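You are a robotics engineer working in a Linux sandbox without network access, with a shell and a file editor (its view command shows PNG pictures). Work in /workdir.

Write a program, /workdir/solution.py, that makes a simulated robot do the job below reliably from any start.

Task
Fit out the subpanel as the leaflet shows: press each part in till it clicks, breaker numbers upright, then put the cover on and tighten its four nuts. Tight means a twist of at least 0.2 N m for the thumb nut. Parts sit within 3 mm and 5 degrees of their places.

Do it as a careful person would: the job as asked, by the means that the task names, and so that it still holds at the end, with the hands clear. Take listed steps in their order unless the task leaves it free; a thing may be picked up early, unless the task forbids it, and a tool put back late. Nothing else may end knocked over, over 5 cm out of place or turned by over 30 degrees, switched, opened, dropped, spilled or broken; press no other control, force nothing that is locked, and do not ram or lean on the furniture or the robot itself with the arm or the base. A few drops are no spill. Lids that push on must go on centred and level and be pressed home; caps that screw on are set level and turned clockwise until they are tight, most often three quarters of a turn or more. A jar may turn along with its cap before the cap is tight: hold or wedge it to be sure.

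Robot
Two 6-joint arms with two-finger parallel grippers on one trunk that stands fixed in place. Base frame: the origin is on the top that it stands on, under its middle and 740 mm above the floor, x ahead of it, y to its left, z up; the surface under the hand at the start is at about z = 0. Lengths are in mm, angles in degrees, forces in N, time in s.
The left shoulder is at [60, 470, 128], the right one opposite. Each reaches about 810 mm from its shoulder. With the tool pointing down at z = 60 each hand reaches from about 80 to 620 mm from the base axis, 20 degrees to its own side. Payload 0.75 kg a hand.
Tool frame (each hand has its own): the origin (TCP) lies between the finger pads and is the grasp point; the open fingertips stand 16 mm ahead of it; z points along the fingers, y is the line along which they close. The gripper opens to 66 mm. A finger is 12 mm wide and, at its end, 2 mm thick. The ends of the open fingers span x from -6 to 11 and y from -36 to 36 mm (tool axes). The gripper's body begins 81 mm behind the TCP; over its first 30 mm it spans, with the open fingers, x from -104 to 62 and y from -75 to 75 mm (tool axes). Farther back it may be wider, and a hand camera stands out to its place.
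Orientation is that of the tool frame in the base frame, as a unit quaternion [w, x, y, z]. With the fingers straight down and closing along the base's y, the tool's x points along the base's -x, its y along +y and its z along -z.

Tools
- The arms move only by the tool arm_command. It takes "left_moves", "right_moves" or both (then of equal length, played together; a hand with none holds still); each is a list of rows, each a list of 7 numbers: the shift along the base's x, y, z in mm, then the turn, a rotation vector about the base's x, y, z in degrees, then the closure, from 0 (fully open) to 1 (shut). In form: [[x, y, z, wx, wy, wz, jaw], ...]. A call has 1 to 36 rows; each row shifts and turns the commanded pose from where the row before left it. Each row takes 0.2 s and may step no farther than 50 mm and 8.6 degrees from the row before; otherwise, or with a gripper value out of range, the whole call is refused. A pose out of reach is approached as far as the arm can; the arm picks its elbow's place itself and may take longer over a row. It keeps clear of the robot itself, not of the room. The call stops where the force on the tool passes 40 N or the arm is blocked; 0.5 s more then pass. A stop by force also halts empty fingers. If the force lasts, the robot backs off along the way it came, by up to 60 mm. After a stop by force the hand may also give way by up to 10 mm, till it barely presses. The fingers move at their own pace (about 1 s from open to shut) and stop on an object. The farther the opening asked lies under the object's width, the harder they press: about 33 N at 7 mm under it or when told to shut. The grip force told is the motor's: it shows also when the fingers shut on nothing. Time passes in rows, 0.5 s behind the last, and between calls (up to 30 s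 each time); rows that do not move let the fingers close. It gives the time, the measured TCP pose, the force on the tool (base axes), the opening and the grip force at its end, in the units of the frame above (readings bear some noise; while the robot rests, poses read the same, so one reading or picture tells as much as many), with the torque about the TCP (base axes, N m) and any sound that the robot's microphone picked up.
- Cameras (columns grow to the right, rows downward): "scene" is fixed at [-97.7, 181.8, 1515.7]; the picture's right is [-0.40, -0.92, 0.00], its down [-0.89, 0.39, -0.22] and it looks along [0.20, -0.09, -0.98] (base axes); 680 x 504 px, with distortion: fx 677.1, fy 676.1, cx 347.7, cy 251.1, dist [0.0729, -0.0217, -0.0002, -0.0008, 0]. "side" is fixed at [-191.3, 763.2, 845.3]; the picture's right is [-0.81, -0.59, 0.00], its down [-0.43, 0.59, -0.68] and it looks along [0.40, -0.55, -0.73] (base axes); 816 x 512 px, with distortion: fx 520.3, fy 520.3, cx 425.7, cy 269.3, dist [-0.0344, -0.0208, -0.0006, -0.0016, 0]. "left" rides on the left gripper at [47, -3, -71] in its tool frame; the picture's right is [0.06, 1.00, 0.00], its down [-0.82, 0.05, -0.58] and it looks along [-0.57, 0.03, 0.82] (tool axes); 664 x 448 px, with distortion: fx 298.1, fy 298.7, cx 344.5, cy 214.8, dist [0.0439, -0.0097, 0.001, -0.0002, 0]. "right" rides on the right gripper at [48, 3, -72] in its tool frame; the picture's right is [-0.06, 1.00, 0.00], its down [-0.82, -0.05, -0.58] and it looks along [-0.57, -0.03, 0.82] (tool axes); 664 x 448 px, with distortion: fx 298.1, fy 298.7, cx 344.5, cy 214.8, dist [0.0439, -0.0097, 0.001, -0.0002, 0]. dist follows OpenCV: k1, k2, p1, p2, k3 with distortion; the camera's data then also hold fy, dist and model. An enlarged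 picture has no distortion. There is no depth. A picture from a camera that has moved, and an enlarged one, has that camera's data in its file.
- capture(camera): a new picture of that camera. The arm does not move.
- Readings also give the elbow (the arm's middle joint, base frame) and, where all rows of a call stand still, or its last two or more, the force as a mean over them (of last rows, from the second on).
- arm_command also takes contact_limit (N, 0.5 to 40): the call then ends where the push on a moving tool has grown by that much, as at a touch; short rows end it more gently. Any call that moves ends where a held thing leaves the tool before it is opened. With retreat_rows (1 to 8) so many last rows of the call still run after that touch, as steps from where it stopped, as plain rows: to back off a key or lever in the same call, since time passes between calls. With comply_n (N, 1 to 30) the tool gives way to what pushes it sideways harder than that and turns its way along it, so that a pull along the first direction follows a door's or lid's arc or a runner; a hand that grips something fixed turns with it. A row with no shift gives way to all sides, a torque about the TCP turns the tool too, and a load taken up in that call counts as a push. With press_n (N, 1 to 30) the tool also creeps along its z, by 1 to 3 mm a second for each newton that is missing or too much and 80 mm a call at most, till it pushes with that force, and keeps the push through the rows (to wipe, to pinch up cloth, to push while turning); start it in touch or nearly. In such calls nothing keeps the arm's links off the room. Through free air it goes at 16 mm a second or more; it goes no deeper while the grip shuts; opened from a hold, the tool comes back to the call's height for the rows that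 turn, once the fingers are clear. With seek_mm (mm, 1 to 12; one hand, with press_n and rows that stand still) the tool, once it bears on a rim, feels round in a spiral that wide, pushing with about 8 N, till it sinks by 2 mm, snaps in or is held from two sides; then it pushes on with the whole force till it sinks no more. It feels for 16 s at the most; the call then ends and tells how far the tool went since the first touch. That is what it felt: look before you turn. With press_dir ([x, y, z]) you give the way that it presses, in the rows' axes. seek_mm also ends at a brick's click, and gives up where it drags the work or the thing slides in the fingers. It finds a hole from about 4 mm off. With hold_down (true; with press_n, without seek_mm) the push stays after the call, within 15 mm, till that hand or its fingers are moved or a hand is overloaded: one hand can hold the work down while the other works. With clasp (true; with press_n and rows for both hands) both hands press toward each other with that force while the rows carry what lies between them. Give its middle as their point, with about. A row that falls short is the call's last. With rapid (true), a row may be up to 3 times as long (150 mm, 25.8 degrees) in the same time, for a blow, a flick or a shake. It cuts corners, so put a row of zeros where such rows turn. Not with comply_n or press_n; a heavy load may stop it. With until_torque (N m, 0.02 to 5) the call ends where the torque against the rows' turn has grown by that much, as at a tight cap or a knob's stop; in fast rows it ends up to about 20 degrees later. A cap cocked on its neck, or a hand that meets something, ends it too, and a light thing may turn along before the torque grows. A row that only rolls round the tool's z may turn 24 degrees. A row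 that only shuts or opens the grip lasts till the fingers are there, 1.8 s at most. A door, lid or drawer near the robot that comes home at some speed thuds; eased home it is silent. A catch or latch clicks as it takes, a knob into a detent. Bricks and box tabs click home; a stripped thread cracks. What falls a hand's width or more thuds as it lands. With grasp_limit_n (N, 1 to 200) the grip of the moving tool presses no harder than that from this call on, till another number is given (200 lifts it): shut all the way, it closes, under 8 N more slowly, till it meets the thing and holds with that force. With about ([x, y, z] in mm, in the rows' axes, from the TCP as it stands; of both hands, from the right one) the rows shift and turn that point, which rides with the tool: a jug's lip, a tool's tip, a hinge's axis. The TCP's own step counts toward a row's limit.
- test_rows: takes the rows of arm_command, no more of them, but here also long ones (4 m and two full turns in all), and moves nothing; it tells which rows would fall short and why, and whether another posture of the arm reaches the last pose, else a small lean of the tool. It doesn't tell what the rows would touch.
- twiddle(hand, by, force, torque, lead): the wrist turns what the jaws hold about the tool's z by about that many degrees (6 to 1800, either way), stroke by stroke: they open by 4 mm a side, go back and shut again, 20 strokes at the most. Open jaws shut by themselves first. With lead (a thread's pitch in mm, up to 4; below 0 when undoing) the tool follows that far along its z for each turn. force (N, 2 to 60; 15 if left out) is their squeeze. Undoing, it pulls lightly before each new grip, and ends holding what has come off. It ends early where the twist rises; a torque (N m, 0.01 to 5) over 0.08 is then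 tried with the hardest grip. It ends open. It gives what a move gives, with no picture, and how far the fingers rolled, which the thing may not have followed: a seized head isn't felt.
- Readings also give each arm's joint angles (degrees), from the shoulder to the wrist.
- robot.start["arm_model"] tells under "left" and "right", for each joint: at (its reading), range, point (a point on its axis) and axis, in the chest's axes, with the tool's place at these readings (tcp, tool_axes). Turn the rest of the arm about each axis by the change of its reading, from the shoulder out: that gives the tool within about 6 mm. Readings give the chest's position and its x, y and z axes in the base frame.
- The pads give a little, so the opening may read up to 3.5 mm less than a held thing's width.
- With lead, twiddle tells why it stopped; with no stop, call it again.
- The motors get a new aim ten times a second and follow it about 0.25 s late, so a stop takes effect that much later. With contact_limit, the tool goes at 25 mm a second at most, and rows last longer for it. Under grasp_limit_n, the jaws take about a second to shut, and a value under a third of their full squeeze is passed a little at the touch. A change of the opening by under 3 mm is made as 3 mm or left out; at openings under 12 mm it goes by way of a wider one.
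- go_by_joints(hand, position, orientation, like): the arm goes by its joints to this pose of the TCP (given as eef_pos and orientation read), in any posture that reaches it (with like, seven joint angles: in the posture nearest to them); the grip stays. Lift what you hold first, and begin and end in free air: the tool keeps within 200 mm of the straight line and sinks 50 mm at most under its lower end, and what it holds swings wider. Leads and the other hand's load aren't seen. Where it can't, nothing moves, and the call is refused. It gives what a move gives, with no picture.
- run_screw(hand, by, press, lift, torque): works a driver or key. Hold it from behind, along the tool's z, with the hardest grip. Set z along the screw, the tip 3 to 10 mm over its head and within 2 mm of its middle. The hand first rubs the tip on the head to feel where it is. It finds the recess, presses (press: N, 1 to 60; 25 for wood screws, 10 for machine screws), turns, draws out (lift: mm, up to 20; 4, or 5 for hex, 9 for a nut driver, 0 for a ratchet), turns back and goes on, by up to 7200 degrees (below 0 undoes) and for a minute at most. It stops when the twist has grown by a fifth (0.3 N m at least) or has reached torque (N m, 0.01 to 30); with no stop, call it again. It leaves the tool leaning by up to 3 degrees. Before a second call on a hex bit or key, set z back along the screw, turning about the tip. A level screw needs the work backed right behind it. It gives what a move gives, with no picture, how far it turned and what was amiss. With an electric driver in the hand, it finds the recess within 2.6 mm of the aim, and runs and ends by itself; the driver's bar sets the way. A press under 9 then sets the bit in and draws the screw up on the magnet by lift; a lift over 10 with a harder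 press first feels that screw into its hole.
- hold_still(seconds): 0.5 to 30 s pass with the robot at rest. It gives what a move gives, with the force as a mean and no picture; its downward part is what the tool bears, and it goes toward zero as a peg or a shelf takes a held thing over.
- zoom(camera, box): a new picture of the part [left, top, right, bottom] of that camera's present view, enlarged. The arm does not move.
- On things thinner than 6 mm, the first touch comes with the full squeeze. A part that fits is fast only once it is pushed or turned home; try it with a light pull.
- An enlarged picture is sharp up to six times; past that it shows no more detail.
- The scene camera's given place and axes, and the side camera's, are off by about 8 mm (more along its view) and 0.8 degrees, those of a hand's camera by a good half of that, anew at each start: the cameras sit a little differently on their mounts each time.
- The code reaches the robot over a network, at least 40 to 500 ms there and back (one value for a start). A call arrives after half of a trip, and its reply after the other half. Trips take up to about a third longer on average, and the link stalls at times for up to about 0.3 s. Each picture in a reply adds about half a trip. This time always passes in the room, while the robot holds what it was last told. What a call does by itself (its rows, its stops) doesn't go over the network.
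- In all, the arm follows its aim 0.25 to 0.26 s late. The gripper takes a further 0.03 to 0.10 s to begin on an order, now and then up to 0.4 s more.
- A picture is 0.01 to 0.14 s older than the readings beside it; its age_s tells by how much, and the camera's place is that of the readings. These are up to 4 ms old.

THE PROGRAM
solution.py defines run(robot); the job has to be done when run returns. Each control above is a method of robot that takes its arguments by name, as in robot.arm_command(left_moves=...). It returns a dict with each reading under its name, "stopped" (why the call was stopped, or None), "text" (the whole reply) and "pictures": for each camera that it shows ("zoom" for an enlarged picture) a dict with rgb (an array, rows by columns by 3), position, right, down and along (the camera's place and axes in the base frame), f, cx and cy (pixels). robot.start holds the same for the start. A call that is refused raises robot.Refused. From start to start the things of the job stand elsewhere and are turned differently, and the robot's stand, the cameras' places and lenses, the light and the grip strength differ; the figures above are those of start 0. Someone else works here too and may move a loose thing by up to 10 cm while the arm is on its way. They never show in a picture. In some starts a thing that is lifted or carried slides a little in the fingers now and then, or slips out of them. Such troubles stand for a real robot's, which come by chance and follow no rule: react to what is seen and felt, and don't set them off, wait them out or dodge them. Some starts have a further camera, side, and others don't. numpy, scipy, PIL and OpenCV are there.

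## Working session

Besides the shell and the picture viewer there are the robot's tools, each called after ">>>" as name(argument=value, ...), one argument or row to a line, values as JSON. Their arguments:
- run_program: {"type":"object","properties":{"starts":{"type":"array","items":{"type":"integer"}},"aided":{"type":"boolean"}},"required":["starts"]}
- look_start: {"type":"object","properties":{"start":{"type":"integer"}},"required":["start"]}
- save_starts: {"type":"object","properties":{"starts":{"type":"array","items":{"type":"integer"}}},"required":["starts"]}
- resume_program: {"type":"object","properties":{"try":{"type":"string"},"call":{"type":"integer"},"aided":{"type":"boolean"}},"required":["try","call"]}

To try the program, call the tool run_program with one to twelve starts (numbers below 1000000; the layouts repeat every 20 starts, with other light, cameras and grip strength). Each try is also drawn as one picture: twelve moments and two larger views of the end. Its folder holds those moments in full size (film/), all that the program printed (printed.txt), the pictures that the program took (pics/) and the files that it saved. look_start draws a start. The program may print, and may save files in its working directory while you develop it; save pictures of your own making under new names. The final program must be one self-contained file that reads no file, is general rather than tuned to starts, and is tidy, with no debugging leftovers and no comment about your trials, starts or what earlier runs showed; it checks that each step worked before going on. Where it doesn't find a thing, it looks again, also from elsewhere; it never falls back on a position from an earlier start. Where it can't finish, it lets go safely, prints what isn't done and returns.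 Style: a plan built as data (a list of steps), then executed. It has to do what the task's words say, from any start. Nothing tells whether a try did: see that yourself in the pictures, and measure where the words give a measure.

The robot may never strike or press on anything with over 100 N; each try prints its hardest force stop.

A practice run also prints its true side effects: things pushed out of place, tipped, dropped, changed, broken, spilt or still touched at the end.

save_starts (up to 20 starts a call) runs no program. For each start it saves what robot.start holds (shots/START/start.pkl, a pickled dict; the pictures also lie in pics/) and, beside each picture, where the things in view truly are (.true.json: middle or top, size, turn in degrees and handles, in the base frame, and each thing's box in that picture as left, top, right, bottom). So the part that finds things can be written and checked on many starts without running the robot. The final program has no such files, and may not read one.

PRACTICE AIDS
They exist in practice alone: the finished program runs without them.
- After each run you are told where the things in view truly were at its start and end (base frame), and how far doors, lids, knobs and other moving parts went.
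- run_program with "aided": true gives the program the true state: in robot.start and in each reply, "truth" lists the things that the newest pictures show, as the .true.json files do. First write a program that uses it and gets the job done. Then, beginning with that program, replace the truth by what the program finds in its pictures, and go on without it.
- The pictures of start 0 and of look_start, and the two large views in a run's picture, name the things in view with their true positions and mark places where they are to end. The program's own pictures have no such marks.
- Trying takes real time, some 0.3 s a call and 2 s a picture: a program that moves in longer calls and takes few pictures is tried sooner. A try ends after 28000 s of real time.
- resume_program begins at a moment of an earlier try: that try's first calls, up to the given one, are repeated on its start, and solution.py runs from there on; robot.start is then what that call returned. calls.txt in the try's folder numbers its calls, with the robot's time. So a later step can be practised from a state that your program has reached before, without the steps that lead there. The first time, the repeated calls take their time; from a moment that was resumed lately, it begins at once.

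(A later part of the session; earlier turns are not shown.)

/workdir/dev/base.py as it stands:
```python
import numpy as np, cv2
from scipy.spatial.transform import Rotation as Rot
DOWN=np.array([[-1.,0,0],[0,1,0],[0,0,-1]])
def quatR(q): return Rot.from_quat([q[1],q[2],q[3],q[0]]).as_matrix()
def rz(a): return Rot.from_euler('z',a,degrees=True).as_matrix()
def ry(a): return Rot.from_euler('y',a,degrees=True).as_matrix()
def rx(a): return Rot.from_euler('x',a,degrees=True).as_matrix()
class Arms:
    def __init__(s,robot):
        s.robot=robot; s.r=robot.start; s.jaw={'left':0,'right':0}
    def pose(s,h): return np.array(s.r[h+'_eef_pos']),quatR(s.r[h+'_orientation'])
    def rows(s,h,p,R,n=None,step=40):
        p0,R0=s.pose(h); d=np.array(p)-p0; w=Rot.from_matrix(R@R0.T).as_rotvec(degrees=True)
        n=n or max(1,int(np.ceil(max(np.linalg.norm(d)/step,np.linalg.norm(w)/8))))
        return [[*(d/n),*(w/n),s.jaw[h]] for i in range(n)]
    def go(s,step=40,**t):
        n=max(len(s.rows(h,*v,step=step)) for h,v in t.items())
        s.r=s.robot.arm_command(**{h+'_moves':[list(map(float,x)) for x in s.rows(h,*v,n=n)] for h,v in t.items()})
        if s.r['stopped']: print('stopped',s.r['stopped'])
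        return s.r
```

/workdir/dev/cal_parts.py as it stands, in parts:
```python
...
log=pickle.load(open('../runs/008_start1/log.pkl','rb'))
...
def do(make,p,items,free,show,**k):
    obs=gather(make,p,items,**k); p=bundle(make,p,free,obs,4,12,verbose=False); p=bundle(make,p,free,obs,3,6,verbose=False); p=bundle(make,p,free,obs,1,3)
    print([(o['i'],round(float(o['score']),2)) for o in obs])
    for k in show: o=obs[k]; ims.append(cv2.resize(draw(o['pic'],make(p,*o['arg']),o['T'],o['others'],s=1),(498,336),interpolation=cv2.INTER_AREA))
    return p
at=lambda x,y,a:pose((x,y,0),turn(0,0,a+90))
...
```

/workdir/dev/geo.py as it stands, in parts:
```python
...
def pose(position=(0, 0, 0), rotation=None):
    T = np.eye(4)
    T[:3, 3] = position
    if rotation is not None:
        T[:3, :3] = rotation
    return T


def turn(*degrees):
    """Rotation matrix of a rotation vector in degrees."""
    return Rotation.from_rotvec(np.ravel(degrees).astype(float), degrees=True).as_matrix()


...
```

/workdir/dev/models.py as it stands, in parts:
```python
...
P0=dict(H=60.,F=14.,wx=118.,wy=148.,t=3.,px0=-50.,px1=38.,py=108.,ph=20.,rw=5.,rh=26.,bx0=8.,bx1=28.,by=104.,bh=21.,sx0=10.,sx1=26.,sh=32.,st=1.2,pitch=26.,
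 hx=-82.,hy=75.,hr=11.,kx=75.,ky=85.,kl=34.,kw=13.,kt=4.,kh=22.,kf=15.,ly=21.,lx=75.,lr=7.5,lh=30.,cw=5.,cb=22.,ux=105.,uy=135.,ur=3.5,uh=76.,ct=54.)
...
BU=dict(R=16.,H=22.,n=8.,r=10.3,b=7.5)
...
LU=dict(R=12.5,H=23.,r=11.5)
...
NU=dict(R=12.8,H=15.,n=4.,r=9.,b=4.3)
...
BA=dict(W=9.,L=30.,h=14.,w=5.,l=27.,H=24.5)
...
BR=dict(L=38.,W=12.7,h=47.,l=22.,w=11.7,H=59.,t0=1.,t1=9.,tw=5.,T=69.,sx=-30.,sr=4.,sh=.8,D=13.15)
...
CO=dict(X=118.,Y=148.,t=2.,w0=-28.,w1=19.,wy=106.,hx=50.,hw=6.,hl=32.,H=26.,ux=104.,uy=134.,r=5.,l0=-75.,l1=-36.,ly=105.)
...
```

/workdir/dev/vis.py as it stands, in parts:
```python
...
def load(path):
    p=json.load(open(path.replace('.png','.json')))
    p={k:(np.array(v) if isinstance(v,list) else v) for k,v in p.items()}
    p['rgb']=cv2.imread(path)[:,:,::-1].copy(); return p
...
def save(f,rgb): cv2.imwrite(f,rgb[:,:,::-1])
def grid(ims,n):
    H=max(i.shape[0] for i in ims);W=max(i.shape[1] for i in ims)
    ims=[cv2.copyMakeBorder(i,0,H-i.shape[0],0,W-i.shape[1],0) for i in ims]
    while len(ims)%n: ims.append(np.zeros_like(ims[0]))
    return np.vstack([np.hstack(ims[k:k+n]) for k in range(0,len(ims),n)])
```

View /tmp/a.png

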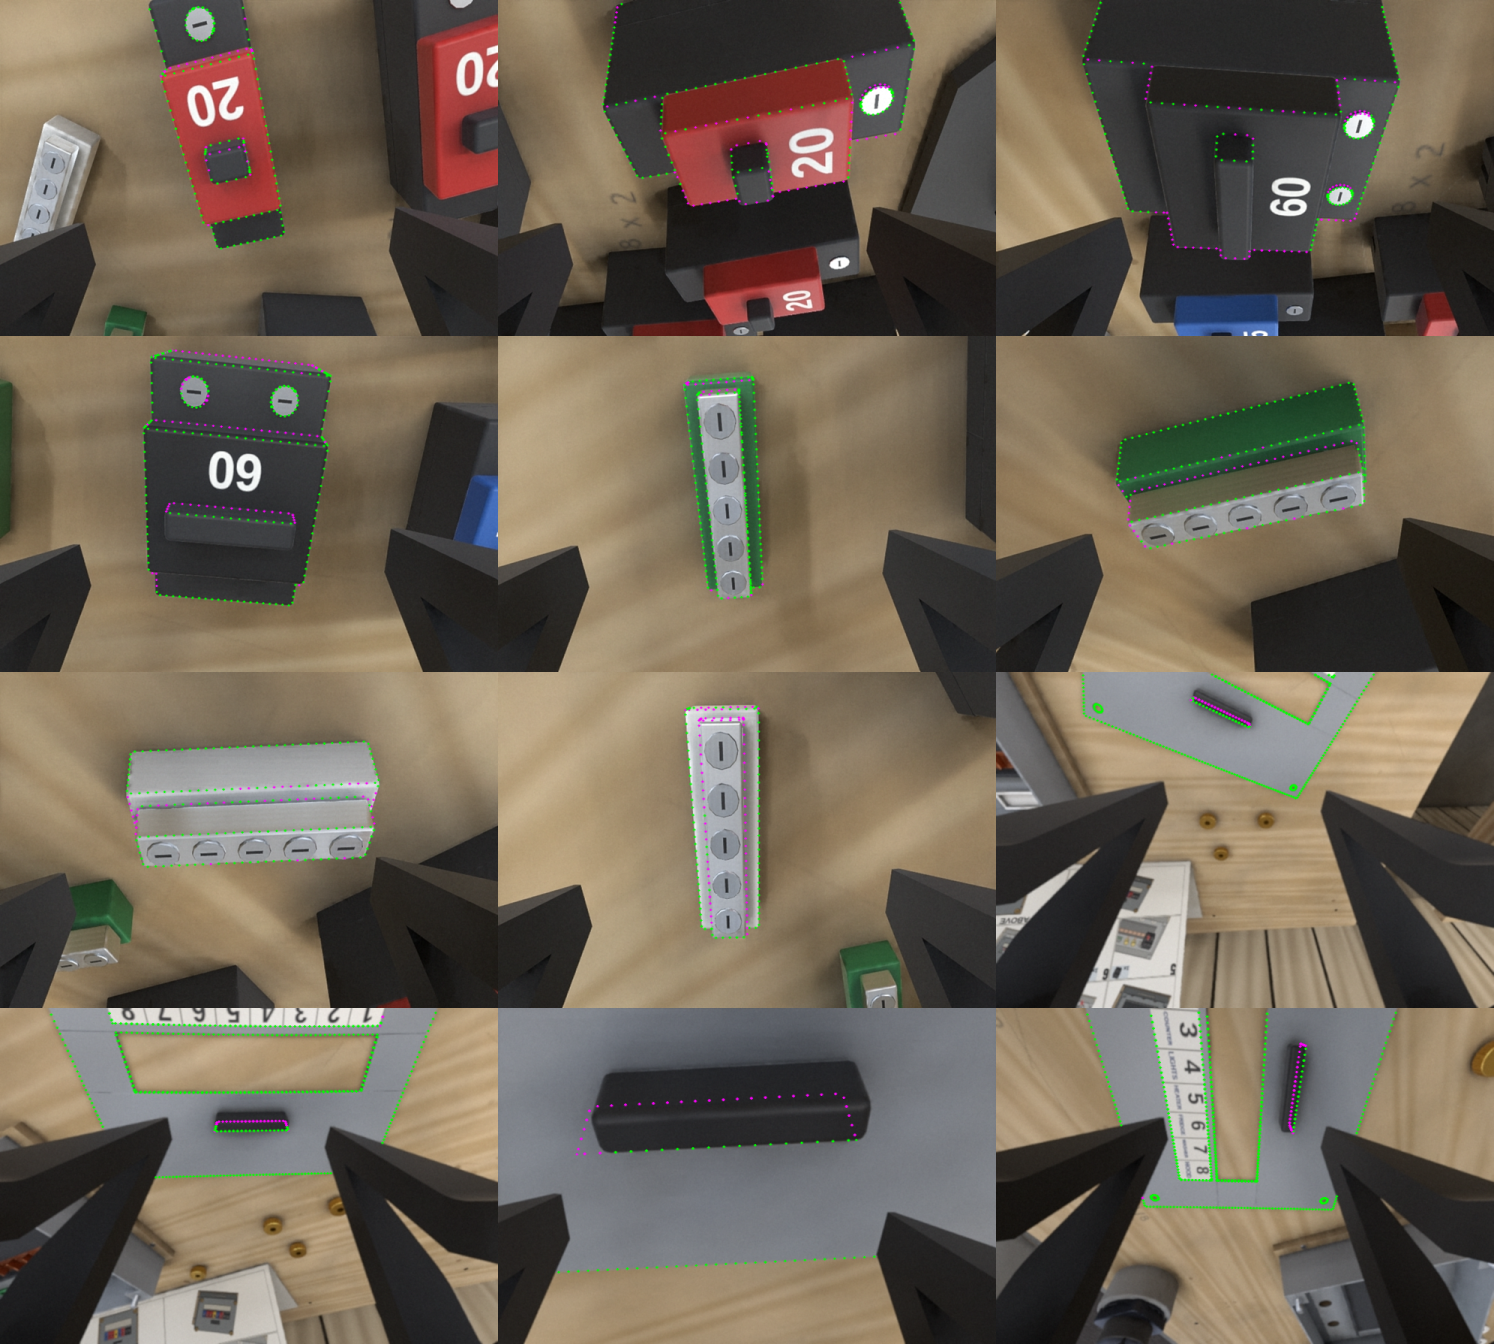

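```bash
cd /workdir/dev; python3 - <<'E'
import re
s=open('models.py').read()
s=re.sub(r"^BR=.*","BR=dict(L=38.,W=12.6,h=46.,l=22.,w=12.6,H=60.,t0=-2.,t1=6.4,tw=5.5,T=69.,sx=-30.5,sr=3.9,sh=1.,D=13.15)",s,flags=re.M)
s=re.sub(r"^BA=.*","BA=dict(W=9.1,L=30.,h=15.,w=5.1,l=28.,H=25.1)",s,flags=re.M)
s=re.sub(r"^CO=.*","CO=dict(X=118.,Y=148.,t=2.,w0=-28.4,w1=18.3,wy=106.8,hx=42.,hw=6.,hl=35.,H=26.,ux=103.6,uy=133.5,r=4.5,l0=-70.8,l1=-34.4,ly=106.)",s,flags=re.M)
s=re.sub(r"^P0=dict.*\n.*","""P0=dict(H=67.,F=14.,wx=118.,wy=148.,t=2.5,px0=-48.4,px1=39.,py=108.,ph=19.,rw=4.8,rh=25.3,bx0=8.8,bx1=29.8,by=104.5,bh=19.6,sx0=11.4,sx1=27.2,sh=27.,st=1.,pitch=26.3,
 hx=-81.7,hy=75.,hr=10.8,kx=76.1,ky=86.,kl=34.4,kw=13.4,kt=3.9,kh=18.,kf=14.3,ly=21.,lx=76.,lr=7.9,lh=29.,cw=4.9,cb=22.2,ux=103.6,uy=133.5,ur=3.9,uh=80.,ct=63.)""",s,flags=re.M)
open('models.py','w').write(s)
E
cat > cal2.py <<'E'
from cal_parts import *
do(cover,CO,[(i,at(262,230,-113),()) for i in (28,29,30,31,32)],[k for k in CO if k not in('Y','t')],(3,))
do(nut,NU,[(i,at(462,190,-90),()) for i in (33,34)],['n','r','b','H'],(1,3),reach=70,rolls=(0,))
W=pose((343,-151,0),turn(-.9,-1.5,2.8))
p=do(panel,P0,[(i,W,()) for i in range(1,10)],[k for k in P0 if k not in('F','wy','kf')],(3,6,8,14,19),reach=21)
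l6=pickle.load(open('../runs/006_start1/log.pkl','rb'))
n=len(log)
for k,f,z in ((15,'036','037'),(16,'040','041'),(17,'043','044'),(18,'046',None)):
    d='../runs/006_start1/pics/'
    log.append({**l6[k],'hand':'right','pic':load(d+f+'_right.png'),'zooms':[load(d+z+'_zoom.png')] if z else []})
do(bushing,BU,[(i,at(506,-480,-90),()) for i in (n,n+1)],['n','r','b','H'],(1,3),reach=70,rolls=(0,))
do(lugcover,LU,[(i,at(554,-597,-90),()) for i in (n+2,)],['H'],(1,),reach=70,rolls=(0,))
save('/tmp/a.png',grid(ims,3))
E
time python3 cal2.py
```

```text
[ -2.3   -6.38  87.15  26.75  28.97 -89.98] [ -2.23  -6.27  87.1   26.86  28.93 -89.81]
0 rms 0.304 n 1748 score 0.93
X=117.857~0.07, w0=-28.502~0.06, w1=18.151~0.06, wy=106.849~0.05, hx=42.076~0.07, hw=4.998~0.02, hl=34.117~0.03, H=23.791~0.07, ux=103.472~0.09, uy=133.500~0.08, r=4.168~0.04, l0=-70.791~0.06, l1=-34.443~0.06, ly=106.292~0.11
[(28, 0.94), (29, 0.99), (30, 0.98), (30, 0.92), (31, 0.95), (31, 0.79), (32, 0.94)]
0 rms 0.521 n 225 score 0.733
n=4.943~0.13, r=8.312~0.14, b=4.031~0.01, H=13.888~0.13
[(33, 0.9), (33, 0.6), (34, 0.78), (34, 0.65)]
0 rms 0.4 n 3244 score 0.777
H=67.589~0.06, wx=118.110~0.06, t=2.930~0.02, px0=-48.306~0.04, px1=38.491~0.05, py=108.051~0.05, ph=19.622~0.04, rw=5.131~0.02, rh=26.080~0.03, bx0=8.955~0.04, bx1=29.698~0.04, by=104.347~0.06, bh=19.644~0.04, sx0=11.592~0.05, sx1=27.302~0.05, sh=27.443~0.06, st=0.354~0.03, pitch=26.506~0.02, hx=-82.113~0.05, hy=75.141~0.05, hr=11.003~0.01, kx=76.322~0.05, ky=86.171~0.04, kl=34.488~0.03, kw=13.389~0.01, kt=3.799~0.02, kh=17.919~0.03, ly=20.968~0.02, lx=76.203~0.06, lr=7.900~0.01, lh=30.261~0.04, cw=4.955~0.01, cb=22.188~0.07, ux=104.048~0.08, uy=134.040~0.04, ur=3.078~0.02, uh=81.637~0.08, ct=67.127~0.32
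[(1, 0.84), (1, 0.63), (2, 0.83), (2, 0.79), (2, 0.87), (3, 0.85), (3, 0.75), (4, 0.81), (4, 0.78), (4, 0.86), (5, 0.9), (5, 0.74), (5, 0.57), (6, 0.87), (6, 0.88), (6, 0.76), (6, 0.8), (7, 0.82), (7, 0.6), (7, 0.75), (7, 0.63), (8, 0.76), (8, 0.67), (8, 0.76), (9, 0.82), (9, 0.85)]
0 rms 0.383 n 374 score 0.905
n=8.710~0.23, r=11.024~0.18, b=7.278~0.02, H=21.251~0.23
[(35, 0.98), (35, 0.89), (36, 0.96), (36, 0.79)]
0 rms 0.424 n 68 score 0.786
H=23.385~0.14
[(37, 0.92), (37, 0.65)]
real	0m32.257s
user	0m36.658s
sys	0m0.787s
```

View /tmp/a.png

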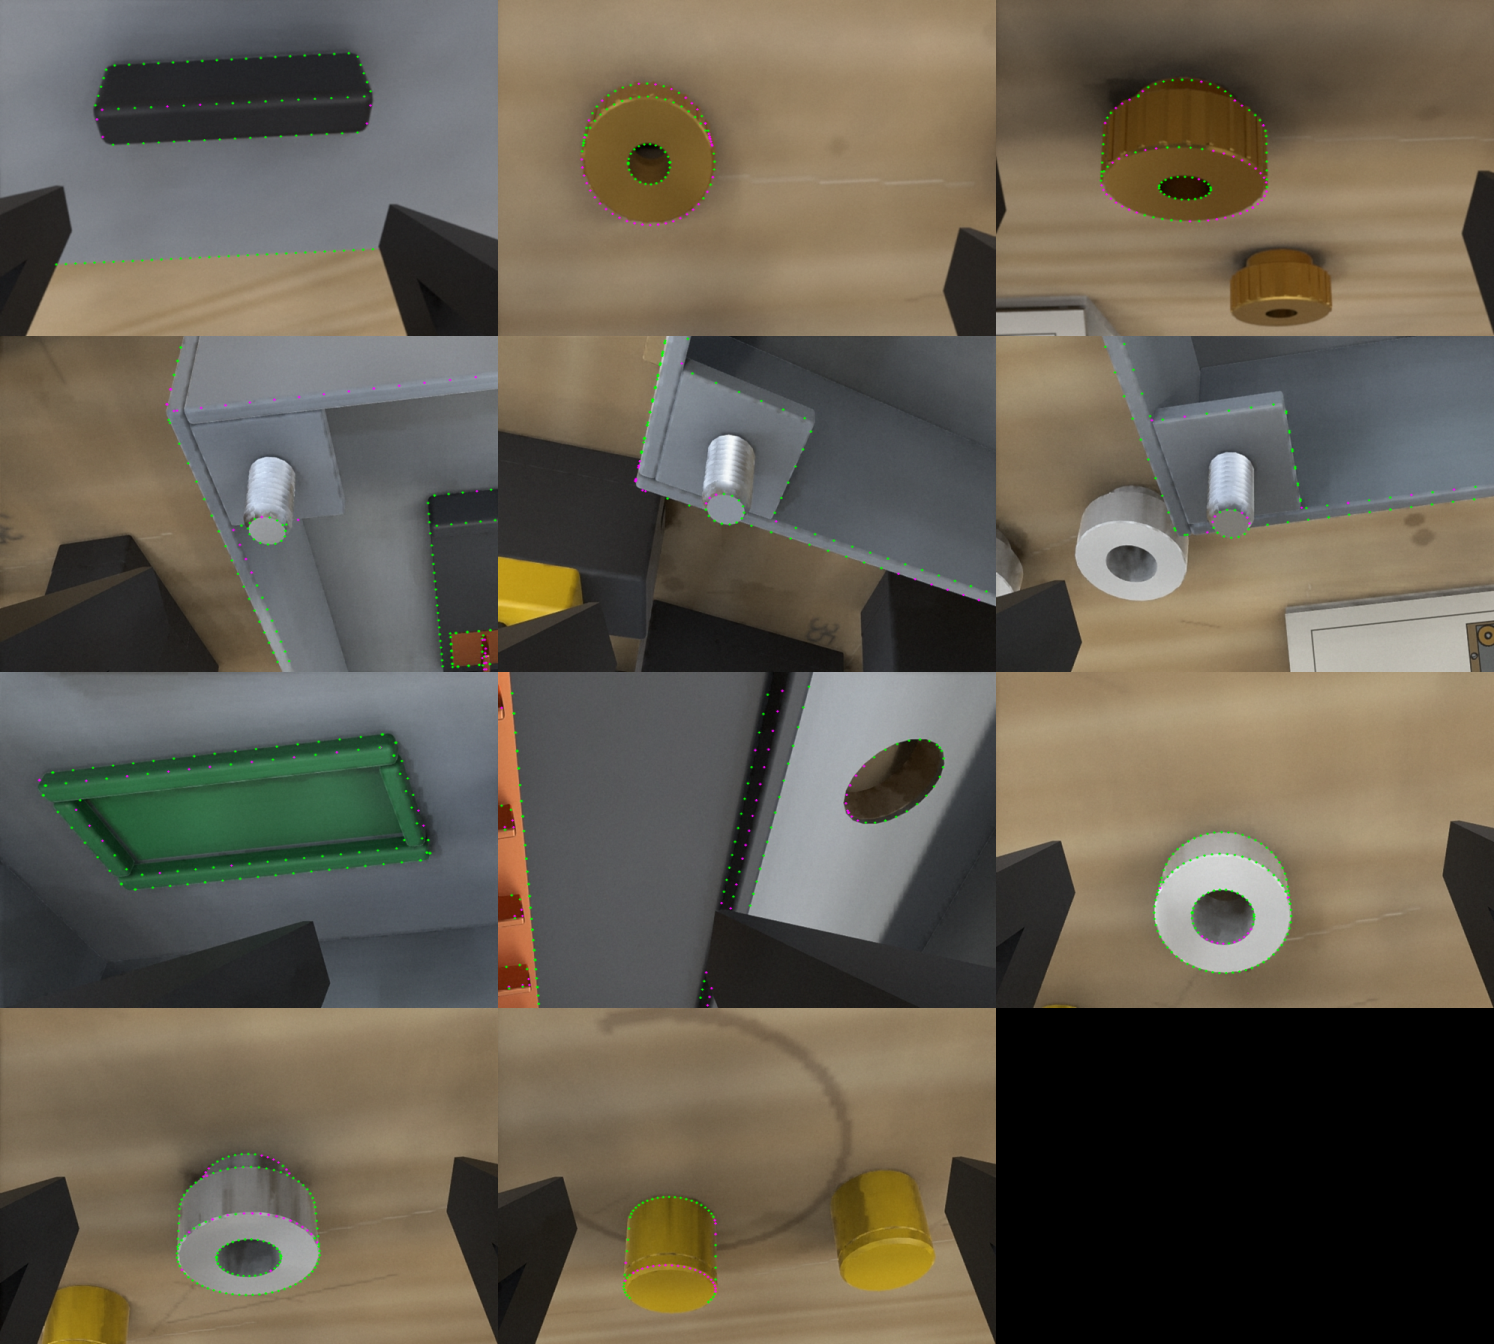

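```bash
cd /workdir/dev; python3 - <<'E'
import re
s=open('models.py').read()
s=re.sub(r"^CO=.*","CO=dict(X=118.,Y=148.,t=2.,w0=-28.4,w1=18.3,wy=106.8,hx=42.,hw=5.,hl=34.2,H=25.,ux=103.8,uy=133.8,r=4.3,l0=-70.8,l1=-34.4,ly=106.2)",s,flags=re.M)
s=re.sub(r"^BU=.*","BU=dict(R=16.,H=22.,n=9.,r=10.7,b=7.3)",s,flags=re.M)
s=re.sub(r"^NU=.*","NU=dict(R=12.8,H=14.6,n=5.3,r=8.3,b=4.05)",s,flags=re.M)
s=s.replace("D=13.15","D=13.25")
s=re.sub(r"^P0=dict.*\n.*","""P0=dict(H=67.5,F=14.,wx=118.,wy=148.,t=3.,px0=-48.3,px1=38.5,py=108.,ph=19.5,rw=5.1,rh=26.,bx0=8.9,bx1=29.7,by=104.4,bh=19.7,sx0=11.5,sx1=27.3,sh=27.4,st=.8,pitch=26.5,
 hx=-82.,hy=75.,hr=11.,kx=76.2,ky=86.1,kl=34.5,kw=13.4,kt=3.8,kh=18.,kf=14.3,ly=21.,lx=76.1,lr=7.9,lh=30.,cw=5.,cb=22.2,ux=104.,uy=134.,ur=3.6,uh=81.4,ct=64.)""",s,flags=re.M)
open('models.py','w').write(s)
E
cd ..; cat > solution.py <<'E'
import sys; sys.path.insert(0,'/workdir/dev')
from base import *
import json,pickle
def run(robot):
    a=Arms(robot); log=[]
    t=robot.start['truth']; cy=t[0]['centre'][1]
    H,c=('right',np.array([345,-165])) if cy<300 else ('left',np.array([325,cy-355]))
    sg=1 if H=='right' else -1
    def view(p,R,tag=''):
        a.go(**{H:(p,R)}); a.r=robot.hold_still(seconds=0.5)
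        r=robot.capture(camera=H); e={k:v for k,v in a.r.items() if k not in('pictures','truth')}; e['pic']=r['pictures'][H]; e['hand']=H; e['tag']=tag; log.append(e)
    a.go(left=([330,470,300],DOWN),right=([330,-470,300],DOWN))
    view([300,-470*sg,200],DOWN,'fingers')
    view([*c,230],DOWN)
    rng=np.random.default_rng(0)
    for yaw in np.r_[np.linspace(-60,200,22),np.linspace(200,0,8)]:
        view([c[0]+rng.uniform(-70,60),c[1]+sg*rng.uniform(-110,60),rng.uniform(105,170)],rz(yaw*sg)@Rot.from_rotvec([*rng.uniform(-12,12,2),0],degrees=True).as_matrix()@DOWN)
    p=np.array([*c,120])
    for k in range(3):
        for s in (1,-1):
            d=np.zeros(3); d[k]=s*25
            a.go(**{H:(p+d,DOWN)}); view(p,DOWN,f't{k}{s}')
    for k in range(3):
        for s in (1,-1):
            d=np.zeros(3); d[k]=s*8
            a.go(**{H:(p,Rot.from_rotvec(d,degrees=True).as_matrix()@DOWN)}); view(p,DOWN,f'r{k}{s}')
    pickle.dump((log,c,robot.start['arm_model']),open('log.pkl','wb'))
E
```

```text
(no output)
```

>>> run_program(
  starts=[21,13,19],
  aided=true,
)

```text
start 21: the program ran to its end; ended at 115 s after 145 calls; force stops 0; side effects: none; picture: runs/009_start21/film.png
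truly, at the start (base frame, mm): panel cover middle [262.0, 230.0, 13.0], turned -113.0 degrees; cable bushing middle [505.0, -328.0, 11.0], turned -85.0 degrees; cable bushing middle [508.0, -384.0, 11.0], turned -105.0 degrees; cable bushing middle [506.0, -480.0, 11.0], turned -95.0 degrees; neutral bar middle [254.0, -615.0, 13.0], turned -35.0 degrees; ground bar middle [346.0, -613.0, 13.0], turned -23.0 degrees; lug cover middle [554.0, -539.0, 12.0], turned -82.0 degrees; lug cover middle [554.0, -597.0, 12.0], turned -119.0 degrees; double breaker middle [360.0, -515.0, 35.0], turned -101.0 degrees; red breaker middle [231.0, -538.0, 35.0], turned -85.0 degrees; blue breaker middle [384.0, -428.0, 35.0], turned -97.0 degrees; yellow breaker middle [195.0, -364.0, 35.0], turned -80.0 degrees; red breaker middle [232.0, -465.0, 35.0], turned -81.0 degrees; red breaker middle [275.0, -416.0, 35.0], turned -91.0 degrees; blue breaker middle [346.0, -366.0, 35.0], turned -87.0 degrees; thumb nut middle [521.0, 18.0, 8.0], turned -65.0 degrees
truly, at the end (base frame, mm): panel cover middle [262.0, 230.0, 13.0], turned -113.0 degrees; cable bushing middle [505.0, -328.0, 11.0], turned -85.0 degrees; cable bushing middle [508.0, -384.0, 11.0], turned -105.0 degrees; cable bushing middle [506.0, -480.0, 11.0], turned -95.0 degrees; neutral bar middle [254.0, -615.0, 13.0], turned -35.0 degrees; ground bar middle [346.0, -613.0, 13.0], turned -23.0 degrees; lug cover middle [554.0, -539.0, 12.0], turned -82.0 degrees; lug cover middle [554.0, -597.0, 12.0], turned -119.0 degrees; double breaker middle [360.0, -515.0, 35.0], turned -101.0 degrees; red breaker middle [231.0, -538.0, 35.0], turned -85.0 degrees; blue breaker middle [384.0, -428.0, 35.0], turned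 -97.0 degrees; yellow breaker middle [195.0, -364.0, 35.0], turned -80.0 degrees; red breaker middle [232.0, -465.0, 35.0], turned -81.0 degrees; red breaker middle [275.0, -416.0, 35.0], turned -91.0 degrees; blue breaker middle [346.0, -366.0, 35.0], turned -87.0 degrees; thumb nut middle [521.0, 18.0, 8.0], turned -65.0 degrees

start 13: the program ran to its end; ended at 117 s after 145 calls; force stops 0; side effects: none; picture: runs/009_start13/film.png
truly, at the start (base frame, mm): panel cover middle [306.0, 506.0, 13.0], turned -85.0 degrees; cable bushing middle [499.0, -16.0, 11.0], turned -84.0 degrees; cable bushing middle [476.0, -78.0, 11.0], turned -57.0 degrees; cable bushing middle [554.0, -136.0, 11.0], turned -112.0 degrees; neutral bar middle [136.0, -267.0, 13.0], turned -1.0 degrees; ground bar middle [241.0, -266.0, 13.0], turned -37.0 degrees; lug cover middle [525.0, -190.0, 12.0], turned -60.0 degrees; lug cover middle [385.0, -323.0, 12.0], turned -90.0 degrees; double breaker middle [368.0, -214.0, 35.0], turned -98.0 degrees; red breaker middle [133.0, -117.0, 35.0], turned -73.0 degrees; blue breaker middle [349.0, -121.0, 35.0], turned -119.0 degrees; yellow breaker middle [226.0, -45.0, 35.0], turned -117.0 degrees; red breaker middle [263.0, -193.0, 35.0], turned -88.0 degrees; red breaker middle [232.0, -124.0, 35.0], turned -102.0 degrees; blue breaker middle [353.0, -51.0, 35.0], turned -86.0 degrees; thumb nut middle [502.0, 368.0, 8.0], turned -95.0 degrees
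truly, at the end (base frame, mm): panel cover middle [306.0, 506.0, 13.0], turned -85.0 degrees; cable bushing middle [499.0, -16.0, 11.0], turned -84.0 degrees; cable bushing middle [476.0, -78.0, 11.0], turned -57.0 degrees; cable bushing middle [554.0, -136.0, 11.0], turned -112.0 degrees; neutral bar middle [136.0, -267.0, 13.0], turned -1.0 degrees; ground bar middle [241.0, -266.0, 13.0], turned -37.0 degrees; lug cover middle [525.0, -190.0, 12.0], turned -60.0 degrees; lug cover middle [385.0, -323.0, 12.0], turned -90.0 degrees; double breaker middle [368.0, -214.0, 35.0], turned -98.0 degrees; red breaker middle [133.0, -117.0, 35.0], turned -73.0 degrees; blue breaker middle [349.0, -121.0, 35.0], turned -119.0 degrees; yellow breaker middle [226.0, -45.0, 35.0], turned -117.0 degrees; red breaker middle [263.0, -193.0, 35.0], turned -88.0 degrees; red breaker middle [232.0, -124.0, 35.0], turned -102.0 degrees; blue breaker middle [353.0, -51.0, 35.0], turned -86.0 degrees; thumb nut middle [502.0, 368.0, 8.0], turned -95.0 degrees

start 19: the program ran to its end; ended at 149 s after 145 calls; force stops 0; side effects: none; picture: runs/009_start19/film.png
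truly, at the start (base frame, mm): panel cover middle [306.0, 526.0, 13.0], turned -101.0 degrees; cable bushing middle [509.0, 41.0, 11.0], turned -107.0 degrees; cable bushing middle [446.0, -68.0, 11.0], turned -108.0 degrees; cable bushing middle [513.0, -160.0, 11.0], turned -117.0 degrees; neutral bar middle [178.0, -289.0, 13.0], turned 20.0 degrees; ground bar middle [351.0, -264.0, 13.0], turned 1.0 degrees; lug cover middle [511.0, -251.0, 12.0], turned -76.0 degrees; lug cover middle [578.0, -247.0, 12.0], turned -97.0 degrees; double breaker middle [359.0, -184.0, 35.0], turned -106.0 degrees; red breaker middle [200.0, -225.0, 35.0], turned -104.0 degrees; blue breaker middle [349.0, -103.0, 35.0], turned -92.0 degrees; yellow breaker middle [132.0, -29.0, 35.0], turned -107.0 degrees; red breaker middle [253.0, -170.0, 35.0], turned -82.0 degrees; red breaker middle [239.0, -58.0, 35.0], turned -123.0 degrees; blue breaker middle [362.0, -45.0, 35.0], turned -98.0 degrees; thumb nut middle [533.0, 374.0, 8.0], turned -95.0 degrees
truly, at the end (base frame, mm): panel cover middle [306.0, 526.0, 13.0], turned -101.0 degrees; cable bushing middle [509.0, 41.0, 11.0], turned -107.0 degrees; cable bushing middle [446.0, -68.0, 11.0], turned -108.0 degrees; cable bushing middle [513.0, -160.0, 11.0], turned -117.0 degrees; neutral bar middle [178.0, -289.0, 13.0], turned 20.0 degrees; ground bar middle [351.0, -264.0, 13.0], turned 1.0 degrees; lug cover middle [511.0, -251.0, 12.0], turned -76.0 degrees; lug cover middle [578.0, -247.0, 12.0], turned -97.0 degrees; double breaker middle [359.0, -184.0, 35.0], turned -106.0 degrees; red breaker middle [200.0, -225.0, 35.0], turned -104.0 degrees; blue breaker middle [349.0, -103.0, 35.0], turned -92.0 degrees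; yellow breaker middle [132.0, -29.0, 35.0], turned -107.0 degrees; red breaker middle [253.0, -170.0, 35.0], turned -82.0 degrees; red breaker middle [239.0, -58.0, 35.0], turned -123.0 degrees; blue breaker middle [362.0, -45.0, 35.0], turned -98.0 degrees; thumb nut middle [533.0, 374.0, 8.0], turned -95.0 degrees
```

```bash
cd /workdir; ls dev runs; cat solution.py
```

```text
dev:
__pycache__
base.py
cal2.py
cal_fing.py
cal_panel.py
cal_parts.py
geo.py
models.py
panel.pkl
vis.py

runs:
002_start1
003_start0
004_start0
004_start1
004_start2
004_start3
004_start4
004_start5
004_start6
004_start7
004_start8
004_start9
005_start10
005_start11
005_start12
005_start13
005_start14
005_start15
005_start16
005_start17
005_start18
005_start19
006_start1
007_start1
008_start1
009_start13
009_start19
009_start21
import sys; sys.path.insert(0,'/workdir/dev')
from base import *
import json,pickle
def run(robot):
    a=Arms(robot); log=[]
    t=robot.start['truth']; cy=t[0]['centre'][1]
    H,c=('right',np.array([345,-165])) if cy<300 else ('left',np.array([325,cy-355]))
    sg=1 if H=='right' else -1
    def view(p,R,tag=''):
        a.go(**{H:(p,R)}); a.r=robot.hold_still(seconds=0.5)
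        r=robot.capture(camera=H); e={k:v for k,v in a.r.items() if k not in('pictures','truth')}; e['pic']=r['pictures'][H]; e['hand']=H; e['tag']=tag; log.append(e)
    a.go(left=([330,470,300],DOWN),right=([330,-470,300],DOWN))
    view([300,-470*sg,200],DOWN,'fingers')
    view([*c,230],DOWN)
    rng=np.random.default_rng(0)
    for yaw in np.r_[np.linspace(-60,200,22),np.linspace(200,0,8)]:
        view([c[0]+rng.uniform(-70,60),c[1]+sg*rng.uniform(-110,60),rng.uniform(105,170)],rz(yaw*sg)@Rot.from_rotvec([*rng.uniform(-12,12,2),0],degrees=True).as_matrix()@DOWN)
    p=np.array([*c,120])
    for k in range(3):
        for s in (1,-1):
            d=np.zeros(3); d[k]=s*25
            a.go(**{H:(p+d,DOWN)}); view(p,DOWN,f't{k}{s}')
    for k in range(3):
        for s in (1,-1):
            d=np.zeros(3); d[k]=s*8
            a.go(**{H:(p,Rot.from_rotvec(d,degrees=True).as_matrix()@DOWN)}); view(p,DOWN,f'r{k}{s}')
    pickle.dump((log,c,robot.start['arm_model']),open('log.pkl','wb'))
```

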